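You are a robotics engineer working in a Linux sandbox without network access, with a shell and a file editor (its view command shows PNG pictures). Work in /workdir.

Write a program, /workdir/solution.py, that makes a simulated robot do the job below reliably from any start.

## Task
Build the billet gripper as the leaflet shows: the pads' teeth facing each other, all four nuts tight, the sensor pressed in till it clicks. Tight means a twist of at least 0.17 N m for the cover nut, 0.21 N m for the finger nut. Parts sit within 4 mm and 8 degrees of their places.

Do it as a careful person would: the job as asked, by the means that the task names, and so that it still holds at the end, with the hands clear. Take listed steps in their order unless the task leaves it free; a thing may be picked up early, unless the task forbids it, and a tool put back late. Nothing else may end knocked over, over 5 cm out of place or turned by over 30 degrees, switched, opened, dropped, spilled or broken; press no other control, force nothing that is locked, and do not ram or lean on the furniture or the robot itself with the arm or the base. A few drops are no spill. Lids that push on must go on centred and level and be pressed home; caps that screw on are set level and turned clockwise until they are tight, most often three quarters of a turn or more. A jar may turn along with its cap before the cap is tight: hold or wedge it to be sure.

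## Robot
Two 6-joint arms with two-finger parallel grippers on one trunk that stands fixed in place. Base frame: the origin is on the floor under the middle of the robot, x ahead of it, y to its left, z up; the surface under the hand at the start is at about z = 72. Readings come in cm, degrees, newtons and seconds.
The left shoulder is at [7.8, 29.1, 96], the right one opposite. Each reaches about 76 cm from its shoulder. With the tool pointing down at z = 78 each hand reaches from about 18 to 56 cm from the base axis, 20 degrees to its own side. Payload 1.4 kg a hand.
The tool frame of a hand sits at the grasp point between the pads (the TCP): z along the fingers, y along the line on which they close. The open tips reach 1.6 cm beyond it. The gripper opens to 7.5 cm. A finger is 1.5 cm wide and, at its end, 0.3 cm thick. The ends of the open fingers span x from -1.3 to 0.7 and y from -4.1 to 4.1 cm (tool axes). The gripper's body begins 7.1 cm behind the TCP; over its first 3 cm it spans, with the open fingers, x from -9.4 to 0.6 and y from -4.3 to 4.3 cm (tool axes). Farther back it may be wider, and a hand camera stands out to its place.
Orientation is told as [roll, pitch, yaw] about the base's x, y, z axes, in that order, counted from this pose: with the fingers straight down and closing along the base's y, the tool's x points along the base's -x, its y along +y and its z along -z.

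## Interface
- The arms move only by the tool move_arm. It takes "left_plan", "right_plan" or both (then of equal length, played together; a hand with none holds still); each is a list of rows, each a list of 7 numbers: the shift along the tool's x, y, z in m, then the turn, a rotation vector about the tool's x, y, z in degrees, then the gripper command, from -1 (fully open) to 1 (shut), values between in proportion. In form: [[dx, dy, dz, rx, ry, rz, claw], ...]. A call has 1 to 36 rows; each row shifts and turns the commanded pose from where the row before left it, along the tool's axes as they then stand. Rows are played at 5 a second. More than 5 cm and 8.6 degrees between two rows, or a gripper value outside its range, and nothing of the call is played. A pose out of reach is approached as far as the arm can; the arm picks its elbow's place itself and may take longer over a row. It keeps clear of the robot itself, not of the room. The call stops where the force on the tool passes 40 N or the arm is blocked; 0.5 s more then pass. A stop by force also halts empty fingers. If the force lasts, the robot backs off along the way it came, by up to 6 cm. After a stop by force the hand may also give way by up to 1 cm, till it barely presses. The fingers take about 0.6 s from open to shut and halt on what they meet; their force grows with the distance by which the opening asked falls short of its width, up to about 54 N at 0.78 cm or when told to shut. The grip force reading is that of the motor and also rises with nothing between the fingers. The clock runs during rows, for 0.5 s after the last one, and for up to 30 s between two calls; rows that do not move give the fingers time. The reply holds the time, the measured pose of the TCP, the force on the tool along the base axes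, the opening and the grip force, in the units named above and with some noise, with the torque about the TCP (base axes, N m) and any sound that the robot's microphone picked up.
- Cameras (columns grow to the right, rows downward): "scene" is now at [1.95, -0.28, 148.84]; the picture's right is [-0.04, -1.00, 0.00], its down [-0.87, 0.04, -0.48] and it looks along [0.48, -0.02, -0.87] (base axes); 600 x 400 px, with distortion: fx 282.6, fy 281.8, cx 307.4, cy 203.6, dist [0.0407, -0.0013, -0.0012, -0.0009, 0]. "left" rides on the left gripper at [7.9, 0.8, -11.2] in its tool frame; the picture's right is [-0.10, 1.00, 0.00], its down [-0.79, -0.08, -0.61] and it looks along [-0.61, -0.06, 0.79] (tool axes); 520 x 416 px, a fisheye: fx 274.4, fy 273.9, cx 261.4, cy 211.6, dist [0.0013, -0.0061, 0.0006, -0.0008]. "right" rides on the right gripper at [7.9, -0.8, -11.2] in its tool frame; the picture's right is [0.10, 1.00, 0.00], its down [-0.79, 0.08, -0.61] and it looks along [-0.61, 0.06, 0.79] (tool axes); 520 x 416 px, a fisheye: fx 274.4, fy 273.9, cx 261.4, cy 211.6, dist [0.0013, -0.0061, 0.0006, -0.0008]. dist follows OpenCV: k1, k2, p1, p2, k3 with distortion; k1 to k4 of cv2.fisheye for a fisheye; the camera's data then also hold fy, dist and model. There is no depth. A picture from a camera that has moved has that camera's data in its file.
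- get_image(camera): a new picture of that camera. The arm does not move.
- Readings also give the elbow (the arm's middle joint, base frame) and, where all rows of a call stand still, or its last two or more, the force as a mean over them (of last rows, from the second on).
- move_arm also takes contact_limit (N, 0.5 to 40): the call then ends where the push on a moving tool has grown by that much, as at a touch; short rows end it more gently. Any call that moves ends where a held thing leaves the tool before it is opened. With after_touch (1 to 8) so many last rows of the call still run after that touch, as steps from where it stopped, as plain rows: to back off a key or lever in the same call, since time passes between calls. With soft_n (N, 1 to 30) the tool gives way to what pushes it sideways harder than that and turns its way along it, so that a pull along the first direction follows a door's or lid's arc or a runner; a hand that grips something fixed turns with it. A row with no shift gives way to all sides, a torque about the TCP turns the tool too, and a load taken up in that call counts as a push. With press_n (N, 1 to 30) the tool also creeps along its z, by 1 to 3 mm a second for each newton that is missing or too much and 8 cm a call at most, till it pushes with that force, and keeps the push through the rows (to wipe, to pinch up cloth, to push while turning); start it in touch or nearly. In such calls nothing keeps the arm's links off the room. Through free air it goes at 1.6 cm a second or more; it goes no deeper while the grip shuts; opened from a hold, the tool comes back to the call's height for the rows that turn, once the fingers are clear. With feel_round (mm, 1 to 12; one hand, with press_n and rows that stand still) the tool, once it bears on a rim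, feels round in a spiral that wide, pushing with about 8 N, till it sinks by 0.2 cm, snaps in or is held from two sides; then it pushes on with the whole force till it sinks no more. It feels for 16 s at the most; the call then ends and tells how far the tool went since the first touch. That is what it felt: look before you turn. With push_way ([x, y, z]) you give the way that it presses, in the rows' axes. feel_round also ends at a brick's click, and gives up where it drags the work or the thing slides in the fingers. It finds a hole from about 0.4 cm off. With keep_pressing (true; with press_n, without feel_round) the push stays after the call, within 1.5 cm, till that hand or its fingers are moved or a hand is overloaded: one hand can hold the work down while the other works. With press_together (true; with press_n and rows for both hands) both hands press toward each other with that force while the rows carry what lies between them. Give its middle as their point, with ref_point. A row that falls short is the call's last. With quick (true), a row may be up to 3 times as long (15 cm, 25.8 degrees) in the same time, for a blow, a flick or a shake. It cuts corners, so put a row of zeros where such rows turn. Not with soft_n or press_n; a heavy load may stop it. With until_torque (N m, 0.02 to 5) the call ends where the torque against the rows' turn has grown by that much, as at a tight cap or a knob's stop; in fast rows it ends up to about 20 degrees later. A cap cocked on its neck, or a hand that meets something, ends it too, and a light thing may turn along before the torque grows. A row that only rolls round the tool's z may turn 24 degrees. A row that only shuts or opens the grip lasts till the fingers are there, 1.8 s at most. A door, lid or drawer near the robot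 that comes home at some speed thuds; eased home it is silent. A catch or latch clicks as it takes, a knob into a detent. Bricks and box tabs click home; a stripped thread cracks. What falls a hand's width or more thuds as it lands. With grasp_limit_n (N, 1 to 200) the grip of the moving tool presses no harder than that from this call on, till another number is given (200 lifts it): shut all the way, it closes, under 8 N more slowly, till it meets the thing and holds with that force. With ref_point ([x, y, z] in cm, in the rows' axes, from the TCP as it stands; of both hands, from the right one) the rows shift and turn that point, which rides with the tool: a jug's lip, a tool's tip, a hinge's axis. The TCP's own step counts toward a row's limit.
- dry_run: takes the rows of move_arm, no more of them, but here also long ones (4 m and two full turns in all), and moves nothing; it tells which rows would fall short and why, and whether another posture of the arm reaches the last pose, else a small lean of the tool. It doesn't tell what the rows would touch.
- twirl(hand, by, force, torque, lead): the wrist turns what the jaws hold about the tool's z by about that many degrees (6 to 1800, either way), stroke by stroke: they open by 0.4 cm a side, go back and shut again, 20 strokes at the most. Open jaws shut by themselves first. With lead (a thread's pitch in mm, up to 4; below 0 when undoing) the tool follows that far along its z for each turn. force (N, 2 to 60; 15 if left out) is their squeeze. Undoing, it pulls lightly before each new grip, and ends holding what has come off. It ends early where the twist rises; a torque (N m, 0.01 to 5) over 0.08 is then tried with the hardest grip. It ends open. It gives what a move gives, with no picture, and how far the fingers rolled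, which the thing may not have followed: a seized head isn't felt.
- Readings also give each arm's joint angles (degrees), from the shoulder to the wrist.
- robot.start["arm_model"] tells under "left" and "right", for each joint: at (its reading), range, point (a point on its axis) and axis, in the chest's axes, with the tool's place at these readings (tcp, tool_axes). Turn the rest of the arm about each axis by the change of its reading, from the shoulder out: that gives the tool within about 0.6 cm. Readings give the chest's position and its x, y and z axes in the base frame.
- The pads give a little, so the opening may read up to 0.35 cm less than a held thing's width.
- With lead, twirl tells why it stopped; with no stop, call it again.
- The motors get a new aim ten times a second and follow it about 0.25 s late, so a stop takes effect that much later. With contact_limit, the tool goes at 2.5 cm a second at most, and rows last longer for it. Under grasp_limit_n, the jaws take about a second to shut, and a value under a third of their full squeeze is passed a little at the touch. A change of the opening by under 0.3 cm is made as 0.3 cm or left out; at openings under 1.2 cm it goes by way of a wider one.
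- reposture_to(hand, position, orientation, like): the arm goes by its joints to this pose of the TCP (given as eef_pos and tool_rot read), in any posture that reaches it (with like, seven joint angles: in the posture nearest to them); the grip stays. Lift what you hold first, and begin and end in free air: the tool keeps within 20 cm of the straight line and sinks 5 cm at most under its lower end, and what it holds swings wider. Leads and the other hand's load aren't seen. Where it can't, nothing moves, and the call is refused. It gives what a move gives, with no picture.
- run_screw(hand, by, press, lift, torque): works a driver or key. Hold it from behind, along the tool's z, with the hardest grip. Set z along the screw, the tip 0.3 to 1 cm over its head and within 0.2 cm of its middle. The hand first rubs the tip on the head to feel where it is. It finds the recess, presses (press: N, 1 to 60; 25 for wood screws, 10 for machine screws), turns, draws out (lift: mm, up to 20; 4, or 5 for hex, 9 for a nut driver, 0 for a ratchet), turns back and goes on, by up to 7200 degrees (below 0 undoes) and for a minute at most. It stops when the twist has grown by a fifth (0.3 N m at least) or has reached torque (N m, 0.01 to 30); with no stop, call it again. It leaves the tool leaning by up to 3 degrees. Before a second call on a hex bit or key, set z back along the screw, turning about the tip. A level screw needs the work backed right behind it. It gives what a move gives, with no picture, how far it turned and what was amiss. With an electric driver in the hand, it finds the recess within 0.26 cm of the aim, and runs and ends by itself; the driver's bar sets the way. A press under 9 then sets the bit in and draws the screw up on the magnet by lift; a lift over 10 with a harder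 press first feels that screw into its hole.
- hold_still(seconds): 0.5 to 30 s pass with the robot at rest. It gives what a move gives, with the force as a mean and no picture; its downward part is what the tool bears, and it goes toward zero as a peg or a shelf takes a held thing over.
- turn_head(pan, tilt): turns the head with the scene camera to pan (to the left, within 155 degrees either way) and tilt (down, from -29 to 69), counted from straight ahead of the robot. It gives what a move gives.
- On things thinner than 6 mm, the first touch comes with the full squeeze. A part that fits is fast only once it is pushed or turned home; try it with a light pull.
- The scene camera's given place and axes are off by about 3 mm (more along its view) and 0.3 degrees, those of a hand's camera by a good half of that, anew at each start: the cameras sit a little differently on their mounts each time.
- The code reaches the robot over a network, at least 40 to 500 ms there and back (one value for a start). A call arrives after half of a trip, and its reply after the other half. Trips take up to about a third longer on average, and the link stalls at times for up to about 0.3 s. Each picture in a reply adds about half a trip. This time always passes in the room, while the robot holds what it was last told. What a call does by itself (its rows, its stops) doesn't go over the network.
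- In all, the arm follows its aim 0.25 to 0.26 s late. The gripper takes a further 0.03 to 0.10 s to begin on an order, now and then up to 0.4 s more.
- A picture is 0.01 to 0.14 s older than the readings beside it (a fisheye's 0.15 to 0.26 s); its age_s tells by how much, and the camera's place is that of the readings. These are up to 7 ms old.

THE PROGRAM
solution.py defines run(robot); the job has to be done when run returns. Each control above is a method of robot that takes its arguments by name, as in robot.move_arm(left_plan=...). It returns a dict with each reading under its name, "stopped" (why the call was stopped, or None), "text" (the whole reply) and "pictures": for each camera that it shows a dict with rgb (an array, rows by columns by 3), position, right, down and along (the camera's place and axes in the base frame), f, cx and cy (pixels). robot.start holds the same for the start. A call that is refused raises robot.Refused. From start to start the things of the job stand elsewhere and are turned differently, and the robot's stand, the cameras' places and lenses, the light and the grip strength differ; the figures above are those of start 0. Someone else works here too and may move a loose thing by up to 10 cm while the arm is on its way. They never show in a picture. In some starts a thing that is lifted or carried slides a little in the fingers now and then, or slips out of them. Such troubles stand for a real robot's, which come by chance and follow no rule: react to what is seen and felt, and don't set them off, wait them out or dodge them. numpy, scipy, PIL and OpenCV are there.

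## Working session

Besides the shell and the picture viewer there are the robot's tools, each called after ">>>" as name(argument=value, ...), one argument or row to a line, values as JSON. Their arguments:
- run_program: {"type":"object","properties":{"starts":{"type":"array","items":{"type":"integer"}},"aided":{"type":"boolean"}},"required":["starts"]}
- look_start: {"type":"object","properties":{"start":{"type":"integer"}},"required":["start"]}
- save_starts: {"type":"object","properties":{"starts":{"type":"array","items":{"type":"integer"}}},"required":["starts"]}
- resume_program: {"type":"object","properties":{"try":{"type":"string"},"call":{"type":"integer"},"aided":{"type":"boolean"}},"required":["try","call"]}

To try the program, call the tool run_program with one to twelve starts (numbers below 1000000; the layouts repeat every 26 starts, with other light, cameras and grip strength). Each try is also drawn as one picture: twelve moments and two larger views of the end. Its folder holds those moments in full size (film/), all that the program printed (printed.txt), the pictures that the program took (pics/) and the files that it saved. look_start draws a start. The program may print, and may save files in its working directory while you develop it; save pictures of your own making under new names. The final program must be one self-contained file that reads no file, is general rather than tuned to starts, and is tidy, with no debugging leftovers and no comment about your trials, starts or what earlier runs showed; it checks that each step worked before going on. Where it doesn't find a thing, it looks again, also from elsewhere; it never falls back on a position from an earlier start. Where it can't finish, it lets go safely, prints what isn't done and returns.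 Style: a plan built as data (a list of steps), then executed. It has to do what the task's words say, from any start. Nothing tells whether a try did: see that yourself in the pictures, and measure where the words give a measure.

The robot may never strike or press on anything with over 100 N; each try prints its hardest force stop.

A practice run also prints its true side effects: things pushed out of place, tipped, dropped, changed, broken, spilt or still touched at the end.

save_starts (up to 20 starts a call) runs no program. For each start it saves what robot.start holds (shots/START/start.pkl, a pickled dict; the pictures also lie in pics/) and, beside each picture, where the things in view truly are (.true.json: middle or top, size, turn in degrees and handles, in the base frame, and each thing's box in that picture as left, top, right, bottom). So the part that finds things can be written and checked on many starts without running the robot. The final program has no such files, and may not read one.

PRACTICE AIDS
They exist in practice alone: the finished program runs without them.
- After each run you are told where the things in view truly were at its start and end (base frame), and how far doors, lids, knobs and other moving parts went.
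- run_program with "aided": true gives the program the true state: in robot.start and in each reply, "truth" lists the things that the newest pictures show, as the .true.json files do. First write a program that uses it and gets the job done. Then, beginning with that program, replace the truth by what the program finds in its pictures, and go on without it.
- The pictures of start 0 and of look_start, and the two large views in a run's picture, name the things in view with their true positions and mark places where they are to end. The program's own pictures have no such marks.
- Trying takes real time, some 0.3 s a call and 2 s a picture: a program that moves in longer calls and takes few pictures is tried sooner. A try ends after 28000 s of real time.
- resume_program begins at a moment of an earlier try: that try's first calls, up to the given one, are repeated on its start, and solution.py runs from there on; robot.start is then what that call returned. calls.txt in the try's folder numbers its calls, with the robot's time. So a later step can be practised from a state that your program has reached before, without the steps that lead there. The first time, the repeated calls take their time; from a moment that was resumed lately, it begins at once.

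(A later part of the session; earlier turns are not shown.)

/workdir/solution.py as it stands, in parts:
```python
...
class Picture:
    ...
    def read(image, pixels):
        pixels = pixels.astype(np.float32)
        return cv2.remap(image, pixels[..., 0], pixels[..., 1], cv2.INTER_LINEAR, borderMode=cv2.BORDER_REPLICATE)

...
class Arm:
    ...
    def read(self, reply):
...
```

```bash
cd /workdir && cat src/8_nuts.py
```

```text
# ---------------------------------------------------------------- nuts

TURNS = 6.2
PITCH = {COVER_NUT: 0.1, FINGER_NUT: 0.125}


class Stroke:
    """A hand's hold on a nut, and the headings through which it can turn it clockwise."""

    def __init__(self, arm, held, headings, costs, seat):
        self.arm, self.held, self.headings, self.costs, self.seat = arm, held, headings, costs, seat

    def tool(self, heading, height):
        return pose(self.seat()[:3, 3] + height * UP) @ turn('z', heading) @ self.held

    def sweep(self, start, end, height, lag=(0, 0, 0)):
        way = np.linspace(start, end, 2 + int(abs(end - start) / 7.6))[1:]
        why = self.arm.follow(*(self.arm.reading_for(pose(lag) @ self.tool(heading, height)) for heading in way))
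        if why:
            raise Trouble('the %s hand was stopped: %s' % (self.arm.name, why))


def plan_stroke(holds, span, seat, rise, obstacles):
    """Of these arms and tool poses in the nut's frame, the one that turns the nut far with little strain."""
    headings, best = np.arange(180, -181, -5), (-np.inf, None)
    for arm, held in holds:
        tools = np.array([pose(seat()[:3, 3]) @ turn('z', heading) @ held for heading in headings])
        costs = posture_cost(arm, tools, rise, 3.0)
        free = costs < 6
        free[free] = obstacles.clearance(tools[free], span + 0.9) > 0.02
        for limit in (1.5, 2, 2.5, 3, 4, 6):
            for first, last in np.flatnonzero(np.diff(np.r_[0, free & (costs < limit), 0])).reshape(-1, 2):
                merit = min(5 * (last - first - 1), 170) - 20 * limit
                if merit > best[0] and last - first > 5:
                    best = merit, Stroke(arm, held, headings[first:last], costs[first:last], seat)
    if best[1] is None:
        raise Trouble('there is no room to turn the nut')
    return best[1]


class Builder(Fitter):
    """Does the steps of the plan."""

    def get_ready(self):
        self.survey()
        self.built['housing'] = self.housing
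        for arm in self.arms:
            self.calibrate(arm)
            self.park(arm)
        trace('done', self, 0)

    def finish(self):
        """Leaves the hands empty and clear of the work."""
        if any(arm.load or arm.claw > 0.9 for arm in self.arms):
            self.recover()
        self.park(*self.arms)

    def place(self, step, short=0.0):
        """Lowers a part onto its seat, or till it is this far short of it."""
        if self.reclaim(step, short):
            return
        carry = self.fetch(step)
        lowest = short + carry.grasp.grip.short
        for _ in range(3):
            if self.insert(step, self.line_up(step, carry.arm, carry.target.thing, lowest), lowest):
                return self.leave(step, carry, short)
        raise Trouble('the %s does not go in' % step.name)

    def come_down(self, arm, thing, goal, opening):
        """Brings the open jaws down round a fitted part; `goal` gives the tool's pose from what is known by then."""
        arm.open_to(opening)
        self.travel(arm, shift(z=2.3) @ goal())
        self.look(arm, thing)
        arm.settle(shift(z=2) @ goal(), within=(0.15, 0.4, 2))
        self.reach(arm, goal(), (0.15, 0.25, 2))

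    def grip_fitted(self, thing, holds, width):
        """Grips a fitted part in the easiest and most upright of these ways; gives the arm."""
        obstacles, options, tools = self.obstacles(thing), [], thing.pose @ holds
        for arm in self.arms:
            costs = posture_cost(arm, tools, 2.5, 3.0) + np.abs(tilt_of(tools) - 10) / 8
            costs[obstacles.clearance(tools, width + 1.2) < 0.05] = np.inf
            options.append((costs.min(), arm.side, arm, holds[costs.argmin()]))
        cost, _, arm, held = min(options)
        trace('grip fitted', cost, arm.name, tilt_of(held))
        if not np.isfinite(cost):
            raise Trouble('the %s is out of reach' % thing.step.name)
        self.come_down(arm, thing, lambda: thing.pose @ held, width + 1.2)
        self.squeeze(arm, thing, width)
        return arm

    @staticmethod
    def squeeze(arm, thing, width, force=200):
        arm.set_jaws(0, grasp_limit_n=force)
        if not -0.45 < arm.opening - width < 0.25:
            raise Trouble('the jaws miss the %s' % thing.step.name)

    def fit_pad(self, step):
        self.place(step)
        self.straighten(step, 0.2)

    def check_pad(self, step):
        """Measures a pad once more, in case the later work has pushed it aside."""
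        picture = self.inspect_any(self.built[step.name].centre())
        if not picture:
            raise Trouble('the %s cannot be looked at' % step.name)
        self.measure_pad(step, picture.arm)
        self.straighten(step, 0.26)

    def measure_pad(self, step, arm):
        """Finds a fitted pad anew, with the finger and the slider under it."""
        pad, finger = self.built[step.name], self.built[step.support]
        for thing, play in ((self.built[finger.step.support], 1.0), (finger, 2.0), (pad, 0.7)):
            self.settle_in(thing, 0, 0.4, play)
        if not self.confirm(arm, pad):
            raise Trouble('the %s is not seen in its place' % step.name)

    def straighten(self, step, within):
        """By its pad, turns a finger back if it has been dragged round so that the pad is farther off than this."""
        pad = self.built[step.name]
        holds = np.array([aim((0, 0, 1.1), heading, tilt) @ shift(z=-TIP) for heading in (90, -90) for tilt in range(-10, 56, 5)])
        for k in range(4):
            off = (inverse(self.housing.pose) @ pad.pose - place_in_housing(step))[1, 3]
            trace('pad off', off)
            if abs(off) < max(within, 0.2 + 0.04 * k):
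                return
            arm = self.grip_fitted(pad, holds, 3.0)
            start, way = apply(arm.tool(), (0, 0, TIP)), -np.sign(off) * self.housing.pose[:3, 1]
            for force in np.arange(2, 14, 0.6):
                arm.push(force * way - 1.5 * UP)
                trace('straighten', force, apply(arm.tool(), (0, 0, TIP)) - start, arm.reply[arm.name + '_force'])
                if (apply(arm.tool(), (0, 0, TIP)) - start) @ way > abs(off) + 0.1 * (k + 1):
                    break
            arm.play(arm.q, pace=0.4)
            self.let_go(arm, 4.2)
            self.withdraw(arm)
            self.measure_pad(step, arm)
        raise Trouble('the %s stays off to one side' % step.name)

    def screw(self, step):
        """Puts a nut on its stud and tightens it."""
        if not self.reclaim(step, TURNS * PITCH[step.kind]):
            self.start_thread(step)
        self.tighten(step)

    @staticmethod
    def find_stud(aim_at, level):
        """Feels the stud's top with the nut held off centre, then taps about until the nut sinks lower than that."""
        aim_at.poise(level)
        felt = [aim_at.tap(level, (0, 0.4))]
        level = felt[0][2]
        for _ in range(24):
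            felt.sort(key=lambda stop: stop[2])
            felt.append(aim_at.tap(level, felt.pop(0)[:2] if felt[0][2] < aim_at.rim - 0.24 else None))
            if felt[-1][2] < aim_at.rim - 0.24:
                return True
        return False

    def start_thread(self, step):
        carry = self.fetch(step)
        arm, nut, thread = carry.arm, carry.arm.load, TURNS * PITCH[step.kind]
        for _ in range(3):
            stroke = plan_stroke([(arm, inverse(nut.pose))], arm.width, lambda: shift(z=thread) @ self.seat(step), step.rise,
                                 self.obstacles())
            easiest = stroke.headings[np.argmin(stroke.costs - stroke.headings / 100)]
            trace('stroke', tilt_of(stroke.held), stroke.headings[[0, -1]], easiest)
            aim_at = self.line_up(step, arm, stroke.tool(easiest, 0) @ nut.pose, thread)
            if gap(stroke.held, inverse(nut.pose))[1] < 10 and self.find_stud(aim_at, step.rise):
                self.park(self.other(arm))
                stroke.held = inverse(nut.pose)
                stroke.sweep(easiest, stroke.headings[0], -0.4)
                stroke.sweep(*stroke.headings[[0, -1]], -0.6)
                low = aim_at.off()[2]
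                trace('turned', aim_at.off())
                aim_at.swing(low + 1.5)
                trace('pulled', aim_at.off())
                if aim_at.off()[2] < low + 0.7:
                    return self.leave(step, carry, thread - 0.05)
            self.knowledge.loosen(nut, spread(0.3, 0, 0.3, 0, 2, 0))
        raise Trouble('the %s does not take the thread' % step.name)

    def tighten(self, step):
        nut, width, pitch = self.built[step.name], step.kind.grips[0].width, PITCH[step.kind]
        height = (inverse(self.seat(step)) @ nut.pose)[2, 3]
        self.settle_in(self.built[step.clamps], 0, 2)
        holds = [(arm, shift(z=0.1) @ grasp.held) for arm in self.arms for grasp in grasps(step.kind)
                 if grasp.grip is step.kind.grips[0] and -11 < tilt_of(grasp.held) < 56]
        stroke = plan_stroke(holds, width, lambda: self.seat(step), 2.5, self.obstacles(nut))
        arm, first, last = stroke.arm, stroke.headings[0], stroke.headings[-1]
        trace('stroke', arm.name, tilt_of(stroke.held), first, last, height)
        self.come_down(arm, nut, lambda: stroke.tool(first, height), width + 1.1)
        careful, firm, lag = 0, 0, np.zeros(3)
        for _ in range(int(10 * 360 / (first - last))):
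            heading, force, tight = first, None, False
            while heading > last and not tight:
                if force != (200 if careful else 35):
                    force = 200 if careful else 35
                    self.squeeze(arm, nut, width, force)
                angle = min(heading - last, 4 if careful else max(15, 360 * (height / pitch - 0.7)))
                stroke.sweep(heading, heading - angle, height)
                heading, height = heading - angle, max(height - pitch * angle / 360, 0)
                trace('stroke', heading, height * 10, arm.opening, arm.twist(), arm.reply[arm.name + '_torque'], arm.miss(stroke.tool(heading, height), (0, 0, TIP))[:3])
                firm += careful and arm.twist() > step.torque + 0.1
                tight = careful and arm.twist() > step.torque + (0.2 if firm < 12 else 0.1)
                careful = 6 if arm.twist() > 0.2 else max(careful - 1, 0)
                self.settle_in(nut, 0 if tight else height)
            self.let_go(arm, width + 1.1)
            if tight:
                self.settle_in(self.built[step.clamps], 0, 0.4, 2)
                self.withdraw(arm)
                if self.confirm(arm, nut):
                    return
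                raise Trouble('the %s is stiff before it is down' % step.name)
            stroke.sweep(last, first, height, lag)
            lag += 0.7 * np.clip(arm.miss(stroke.tool(first, height), (0, 0, TIP))[:3], -0.4, 0.4)
            trace('start', arm.miss(stroke.tool(first, height), (0, 0, TIP))[:3])
            arm.settle(stroke.tool(first, height), within=(0.35, 0.4, 3), tries=3)
        raise Trouble('the %s does not get tight' % step.name)

    def press(self, step):
        """Stands the sensor in its bracket, then takes it from above and presses it in till it clicks."""
        self.place(step, 0.2)
        sensor, width = self.built[step.name], step.kind.grips[0].width
        holds = [aim((0, 0, 4.1), heading, tilt) @ shift(z=-TIP) for heading in range(-180, 180, 10) for tilt in range(-10, 51, 5)]
        arm, clicked = self.grip_fitted(sensor, np.array(holds), width), False
        for force in range(4, 35, 3):
            arm.push(-force * UP)
            trace('push', force, arm.reply[arm.name + '_force'], arm.opening)
            if clicked:
                break
            clicked = 'snap' in arm.reply['text'] or 'click' in arm.reply['text']
        arm.play(arm.q, pace=0.4)
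        self.let_go(arm, width + 1.2)
        self.settle_in(sensor, 0 if clicked else 0.2)
        self.withdraw(arm, 2.5)
        if not (clicked and self.confirm(arm, sensor)):
            raise Trouble('the sensor has not clicked in')
```

View /workdir/runs/092_start199/film.png

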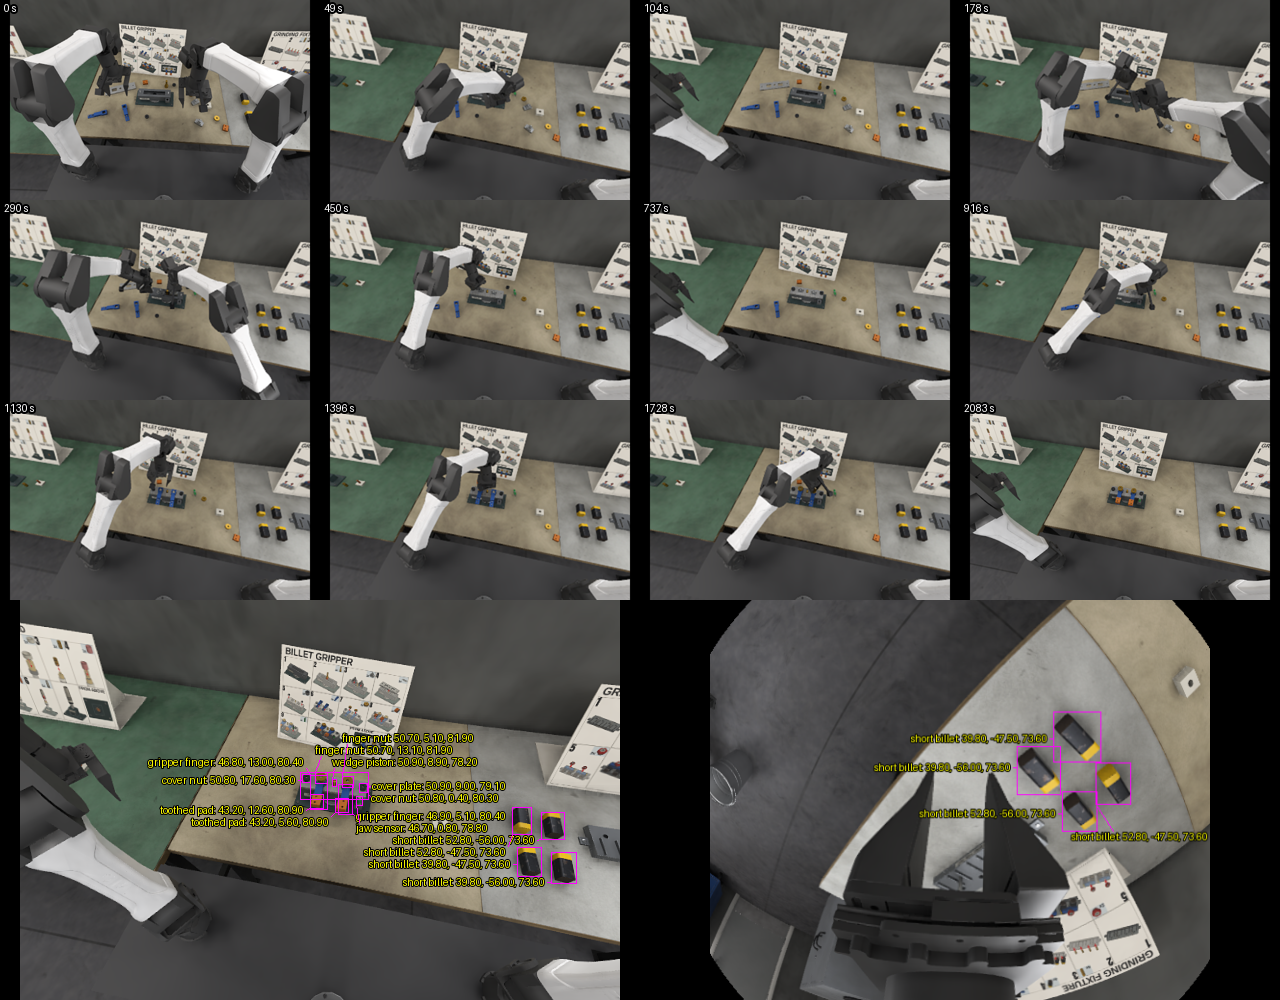

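```bash
cd /workdir && for s in 199 200; do echo == $s; tail -75 runs/092_start$s/calls.txt | awk '{d=$2-p; p=$2; printf "%s:%s:%.1f ", $1,substr($4,1,4),d} END{print ""}'; done; echo == 198; tail -75 runs/092_start198/calls.txt | awk '{d=$2-p; p=$2; printf "%s:%s:%.1f ", $1,substr($4,1,4),d} END{print ""}'; grep -n "def push" -A16 src/4_state.py; grep -n "def play" -A32 src/4_state.py; grep -h "push" runs/090_start1*/log.txt | awk '{print $3,$4,$5,$6}' | sort -n | tail -8
```

```text
== 199
941:move:1935.9 942:move:1.4 943:move:2.1 944:get_:0.5 945:move:7.9 946:get_:0.5 947:move:1.5 948:move:1.3 949:repo:1.0 950:move:1.3 951:move:2.2 952:move:15.9 953:get_:0.5 954:move:4.6 955:get_:0.5 956:move:1.4 957:move:1.1 958:get_:0.5 959:move:1.4 960:move:1.3 961:move:2.2 962:get_:0.5 963:move:8.4 964:move:7.9 965:move:1.9 966:get_:0.6 967:dry_:0.9 968:dry_:0.3 969:move:6.6 970:get_:0.5 971:get_:0.8 972:dry_:0.4 973:move:1.7 974:get_:0.5 975:get_:0.8 976:move:1.1 977:move:1.1 978:move:2.2 979:move:1.5 980:repo:1.0 981:move:1.3 982:move:2.0 983:get_:0.5 984:dry_:0.6 985:dry_:0.3 986:dry_:0.3 987:dry_:0.2 988:move:6.4 989:repo:0.9 990:move:4.6 991:get_:0.5 992:move:1.5 993:move:1.2 994:move:1.3 995:move:1.3 996:move:2.0 997:move:1.9 998:move:1.9 999:move:2.0 1000:move:1.9 1001:move:1.9 1002:move:2.0 1003:move:1.9 1004:repo:1.0 1005:move:1.3 1006:move:2.1 1007:get_:0.6 1008:move:3.6 1009:get_:0.6 1010:get_:0.7 1011:move:3.5 1012:get_:0.5 1013:get_:0.8 1014:move:4.8 1015:repo:1.0 
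== 200
1375:get_:2298.1 1376:move:8.4 1377:move:4.5 1378:get_:0.4 1379:move:1.1 1380:move:1.1 1381:repo:0.8 1382:move:1.2 1383:move:2.0 1384:move:3.8 1385:get_:0.4 1386:move:4.2 1387:get_:0.3 1388:move:1.2 1389:get_:0.3 1390:move:1.3 1391:move:1.0 1392:move:1.1 1393:move:2.0 1394:get_:0.4 1395:move:8.1 1396:move:5.2 1397:get_:0.3 1398:dry_:0.7 1399:dry_:0.3 1400:move:6.0 1401:get_:0.4 1402:get_:0.7 1403:dry_:0.2 1404:move:1.6 1405:get_:0.3 1406:get_:0.5 1407:move:0.9 1408:move:1.0 1409:move:1.0 1410:move:2.0 1411:move:1.4 1412:repo:0.7 1413:move:1.2 1414:move:1.8 1415:get_:0.4 1416:dry_:0.3 1417:move:5.2 1418:repo:0.8 1419:move:3.4 1420:get_:0.4 1421:move:1.5 1422:move:1.0 1423:move:0.9 1424:move:1.0 1425:move:1.2 1426:move:1.9 1427:move:1.8 1428:move:1.8 1429:move:1.8 1430:move:1.7 1431:move:1.8 1432:move:1.8 1433:move:2.3 1434:repo:0.8 1435:move:1.3 1436:move:2.1 1437:get_:0.3 1438:move:5.3 1439:repo:0.7 1440:move:7.4 1441:get_:0.4 1442:get_:0.6 1443:move:6.9 1444:repo:0.7 1445:move:5.6 1446:get_:0.4 1447:get_:0.5 1448:move:4.8 1449:repo:0.8 
== 198
1005:move:2165.6 1006:get_:0.6 1007:move:1.4 1008:get_:0.6 1009:move:1.7 1010:move:1.3 1011:move:1.4 1012:move:2.3 1013:get_:0.6 1014:move:7.2 1015:get_:0.7 1016:move:1.7 1017:move:1.4 1018:repo:1.0 1019:move:1.4 1020:move:2.2 1021:move:15.7 1022:get_:0.7 1023:move:4.7 1024:get_:0.6 1025:move:1.5 1026:move:1.2 1027:get_:0.6 1028:move:1.4 1029:move:1.4 1030:move:2.3 1031:get_:0.6 1032:move:8.5 1033:move:1.8 1034:get_:0.7 1035:dry_:1.0 1036:dry_:0.4 1037:move:7.4 1038:get_:0.6 1039:get_:0.8 1040:dry_:0.6 1041:move:2.0 1042:get_:0.6 1043:get_:0.8 1044:move:1.2 1045:move:1.4 1046:move:2.6 1047:move:1.6 1048:repo:1.0 1049:move:1.4 1050:move:2.0 1051:get_:0.8 1052:dry_:0.7 1053:move:6.4 1054:repo:1.1 1055:move:4.0 1056:get_:0.7 1057:move:1.7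 1058:move:1.1 1059:move:1.2 1060:move:1.5 1061:move:1.8 1062:move:1.8 1063:move:1.8 1064:move:1.9 1065:move:1.8 1066:move:1.8 1067:move:1.6 1068:repo:1.0 1069:move:1.4 1070:move:2.2 1071:get_:0.6 1072:move:3.6 1073:get_:0.6 1074:get_:0.8 1075:move:3.4 1076:get_:0.6 1077:get_:0.9 1078:move:3.5 1079:repo:1.0 
291:    def push(self, force, point=(0, 0, TIP)):
292-        """Leans with a point of the tool on what it touches."""
293-        self.play(self.q + self.trail(self.q, 0) + self.strain(self.q, force, point), pace=0.3, wait=2)
294-
295-    def twist(self):
296-        """The clockwise torque about the vertical that the tool applies: from the joints' give and from the motors."""
297-        J = jacobian(self.side, self.q, (0, 0, TIP)) / RAD
298-        J[:3] /= 100
299-        lag = self.command - self.q
300-        lag[3:] -= np.clip(lag, -FRICTION, FRICTION)[3:]
301-        noise, usual = np.diag((STIFFNESS * [0.3, 0.5, 0.8, 0.5, 0.3, 0.15]) ** 2), np.diag([9, 9, 9, 0.25, 0.25, 1])
302-        wrench = usual @ J @ np.linalg.solve(J.T @ usual @ J + noise, STIFFNESS * lag)
303-        return (self.reply[self.name + '_torque'][2] - wrench[5]) / 2
304-
305-    def trail(self, q, way):
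306-        """How far the command has to be ahead of the joints to move them one way or the other."""
307-        load = np.zeros(6)
258:    def play(self, *commands, pace=1.0, wait=0, **options):
259-        """Moves through joint commands in a straight line from each to the next; tells why it stopped, if it did."""
260-        poses = [forward(self.side, self.command)]
261-        for command in commands:
262-            command = np.clip(command, LOWEST, HIGHEST)
263-            change = command - self.command
264-            steps = 1
265-            while True:
266-                stretch = [forward(self.side, self.command + change * k / steps) for k in range(steps + 1)]
267-                worst = max(max(np.divide(gap(a, b), (4.5, 8.0))) for a, b in zip(stretch, stretch[1:])) / pace
268-                if worst <= 1:
269-                    break
270-                steps = int(steps * worst) + 1
271-            poses += stretch[1:]
272-            self.command, last = command, change / steps
273-        if commands and wait > 1:
274-            poses[-1:-1] = [forward(self.side, self.command - last * k) for k in (0.45, 0.15)]
275-        poses += poses[-1:] * wait
276-        rows = self.rows(poses)
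277-        for first in range(0, len(rows), 36):
278-            self.note(self.robot.move_arm(**{self.name + '_plan': rows[first:first + 36]}, **options))
279-            if self.reply['stopped']:
280-                why = self.reply['stopped']
281-                for arm in self.knowledge.arms:
282-                    arm.command = arm.q
283-                    arm.resync()
284-                return why
285-        return None
286-
287-    def strain(self, q, force, point):
288-        """How far the joints give under a force, in N, on a point of the tool."""
289-        return jacobian(self.side, q, point)[:3].T @ force / (100 * RAD * STIFFNESS)
290-
19 [0.1, 0.8, 18.3]
22 [-0.1, -0.3, 22.1]
22 [-0.4, 0.2, 21.2]
22 [-0.7, 0.7, 21.5]
22 [-1.0, -0.1, 21.9]
22 [-1.5, 1.2, 21.2]
22 [0.9, 1.5, 22.2]
22 [1.3, 0.9, 21.9]
```

```bash
cd /workdir && cat devsol.py && cp devsol.py solution.py
```

```text
import sys; sys.path.insert(0,"/workdir")
from dev import *
def run(robot): full(robot)
```

>>> run_program(
  starts=[199,200],
  aided=true,
)

```text
start 199: the program ran to its end; ended at 2354 s after 1189 calls; force stops 0; side effects: none; picture: runs/093_start199/film.png
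truly, at the start (base frame, cm): wedge piston middle [60.7, 2.0, 75.4], turned 76.0 degrees; cover plate middle [57.0, 32.7, 72.5], turned -70.0 degrees; jaw slider middle [48.7, -16.7, 74.8], turned -62.0 degrees; gripper finger middle [37.1, 42.2, 72.8], turned -161.0 degrees; toothed pad middle [32.8, -32.9, 72.8], turned -107.0 degrees; jaw slider middle [35.0, -18.1, 74.8], turned -121.0 degrees; gripper finger middle [39.3, 25.6, 72.8], turned -68.0 degrees; toothed pad middle [63.2, 16.8, 72.8], turned 13.0 degrees; cover nut middle [37.2, 12.5, 72.7], turned -8.0 degrees; finger nut middle [54.8, -14.4, 72.7], turned -39.0 degrees; cover nut middle [62.1, -3.2, 72.7], turned -41.0 degrees; finger nut middle [38.5, -28.7, 72.7], turned -77.0 degrees; jaw sensor middle [58.6, -8.3, 72.8], turned -76.0 degrees; short billet middle [39.8, -47.5, 73.6], turned -87.0 degrees
truly, at the end (base frame, cm): wedge piston middle [50.9, 8.9, 78.2], turned 76.0 degrees; cover plate middle [50.9, 9.0, 79.1], turned -90.0 degrees; gripper finger middle [46.9, 5.1, 80.4], turned -90.0 degrees; toothed pad middle [43.2, 12.6, 80.9], turned -92.0 degrees; gripper finger middle [46.8, 13.0, 80.4], turned -91.0 degrees; toothed pad middle [43.2, 5.5, 80.9], turned 89.0 degrees; cover nut middle [50.8, 17.6, 80.3], turned 57.0 degrees; finger nut middle [50.7, 12.9, 81.9], turned -27.0 degrees; cover nut middle [50.8, 0.4, 80.3], turned -31.0 degrees; finger nut middle [50.7, 5.1, 81.9], turned -49.0 degrees; jaw sensor middle [46.7, 0.8, 78.8], turned 118.0 degrees; short billet middle [39.8, -56.0, 73.6], turned -94.0 degrees; short billet middle [39.8, -47.5, 73.6], turned -87.0 degrees; short billet middle [52.8, -56.0, 73.6], turned -92.0 degrees; short billet middle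 [52.8, -47.5, 73.6], turned 88.0 degrees
Trouble: the right hand was stopped on its way: stopped in row 24 (right hand): the held thing left the tool; 
OFF: left slider unseen; right slider unseen; left finger nut [-0.2 -0.1  0.1]; right finger nut [-0.2  0.1  0.1] | cpu 154 real 1215 MB 434

start 200: the program ran to its end; ended at 2499 s after 1516 calls; force stops 0; side effects: none; picture: runs/093_start200/film.png
truly, at the start (base frame, cm): wedge piston middle [46.8, 6.6, 75.4], turned -66.0 degrees; cover plate middle [53.6, 30.9, 72.5], turned 45.0 degrees; jaw slider middle [50.4, -28.5, 74.8], turned -124.0 degrees; gripper finger middle [42.2, -3.1, 72.8], turned -48.0 degrees; toothed pad middle [49.0, -19.0, 72.8], turned 64.0 degrees; jaw slider middle [39.7, -36.6, 74.8], turned 18.0 degrees; gripper finger middle [40.5, 13.6, 72.8], turned 172.0 degrees; toothed pad middle [63.3, -39.5, 72.8], turned 107.0 degrees; cover nut middle [48.0, -37.0, 72.7], turned 65.0 degrees; finger nut middle [53.6, -2.3, 72.7], turned 55.0 degrees; cover nut middle [70.2, -12.4, 72.7], turned -66.0 degrees; finger nut middle [38.8, -20.8, 72.7], turned -69.0 degrees; jaw sensor middle [45.0, -12.7, 72.8], turned 107.0 degrees
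truly, at the end (base frame, cm): wedge piston middle [60.9, -1.0, 78.2], turned -67.0 degrees; cover plate middle [60.8, -1.0, 79.1], turned 90.0 degrees; jaw slider middle [60.8, 3.1, 79.4], turned -89.0 degrees; gripper finger middle [56.8, -5.0, 80.4], turned -91.0 degrees; toothed pad middle [53.1, -4.5, 80.9], turned 89.0 degrees; jaw slider middle [60.7, -5.1, 79.4], turned 89.0 degrees; gripper finger middle [56.8, 3.0, 80.4], turned -89.0 degrees; toothed pad middle [53.1, 2.5, 80.9], turned -92.0 degrees; cover nut middle [60.8, -9.6, 80.3], turned 78.0 degrees; finger nut middle [60.7, 3.1, 81.9], turned 108.0 degrees; cover nut middle [60.8, 7.6, 80.3], turned -66.0 degrees; finger nut middle [60.7, -5.0, 81.9], turned -71.0 degrees; jaw sensor middle [56.7, -9.2, 78.8], turned 105.0 degrees; short billet middle [49.8, -57.5, 73.6], turned -87.0 degrees; short billet middle [49.8, -66.0, 73.6], turned -94.0 degrees

OFF:  | cpu 143 real 1277 MB 411
```

```bash
cd /workdir && cp final_092.py solution.py && for s in 199 200; do echo == $s; grep -n -i -B4 -A3 "stop" runs/093_start$s/log.txt | cut -c1-260 | head -40; done
```

```text
== 199
513-#1015 carry sensor right 6.67 final Grip(point=(0, 0, 3.3), across=0, width=1.42, cost=0, skew=0, short=0, endwise=False) -34.0 60.01
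514-#1021 pick miss [-0.03 -0.07 -0.01  0.26  0.   -0.23]
515-#1022 closed 1.26 1.42
516-#1024 hold 1.39 [49.13 50.94]
517:   #1026 move_arm: ['stopped in row 24 (right hand): the held thing left the tool; the commanded pose is now the measured one']
518:Trouble: the right hand was stopped on its way: stopped in row 24 (right hand): the held thing left the tool; the commanded pose is now the measured one.
519-== saved t1028 at call 1028 time 2084.0 real 1063
520-#1036 carry sensor right 9.48 relay Grip(point=(0, 0, 3.3), across=0, width=1.42, cost=0, skew=0, short=0, endwise=False) 11.01 11.0
521-#1044 pick miss [ 0.06  0.02  0.11  0.53  0.05 -0.11]
== 200
724-#1493 push 13 [1.9, 1.1, 13.2] 1.26
725-#1494 push 16 [1.2, -0.4, 15.5] 1.26
726-   #1495 move_arm: ['heard: snap']
727-#1495 push 19 [2.2, 1.4, 17.9] 1.23
728:   #1496 move_arm: ['stopped in row 6 (right hand): the arm was blocked; the commanded pose is now the measured one']
729-#1498 push 22 [-0.9, -0.2, 0.4] 1.26
730-Done: sensor.
731-== saved 13 at call 1503 time 2463.8 real 1264
```

```bash
cd /workdir && cmp solution.py runs/092_start188/solution.py && cmp solution.py final_092.py && echo "identical to the validated file"; python -c "import ast;ast.parse(open('solution.py').read());print('parses')"; echo "-- leftovers:"; grep -n -i "trace\|pickle\|open(\|imwrite\|imread\|truth\|debug\|sys\.path\|trial\|earlier run" solution.py; echo "-- prints:"; grep -n "print(" solution.py; echo "-- head:"; sed -n 1,15p solution.py; echo "-- slips per try:"; grep -c "left the tool\|slipped out" runs/092_start*/printed.txt; echo "-- not done:"; grep -l "Not done" runs/092_start*/printed.txt
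```

```text
identical to the validated file
parses
-- leftovers:
-- prints:
2658:            print('Trouble: %s.' % trouble)
2669:            print('Done: %s.' % title(todo.pop(0)))
2671:        print('Not done: %s (%s).' % (', '.join(map(title, todo)), trouble))
2675:        print('The hands could not be put away (%s).' % trouble)
-- head:
"""Builds the billet gripper as the leaflet shows.

The head camera finds the housing and the loose parts, the hand cameras measure them closely, and a
Kalman filter learns the errors of the arms from those pictures. Lengths are in cm, joint angles in
degrees, poses are 4x4 matrices in the base frame.
"""
import time
from collections import namedtuple
from itertools import product

import cv2
import numpy as np
from scipy.spatial import ConvexHull
from scipy.spatial.transform import Rotation

-- slips per try:
runs/092_start188/printed.txt:0
runs/092_start189/printed.txt:1
runs/092_start190/printed.txt:2
runs/092_start191/printed.txt:0
runs/092_start192/printed.txt:0
runs/092_start193/printed.txt:2
runs/092_start194/printed.txt:4
runs/092_start195/printed.txt:0
runs/092_start196/printed.txt:0
runs/092_start198/printed.txt:0
runs/092_start199/printed.txt:0
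runs/092_start200/printed.txt:0
-- not done:
```

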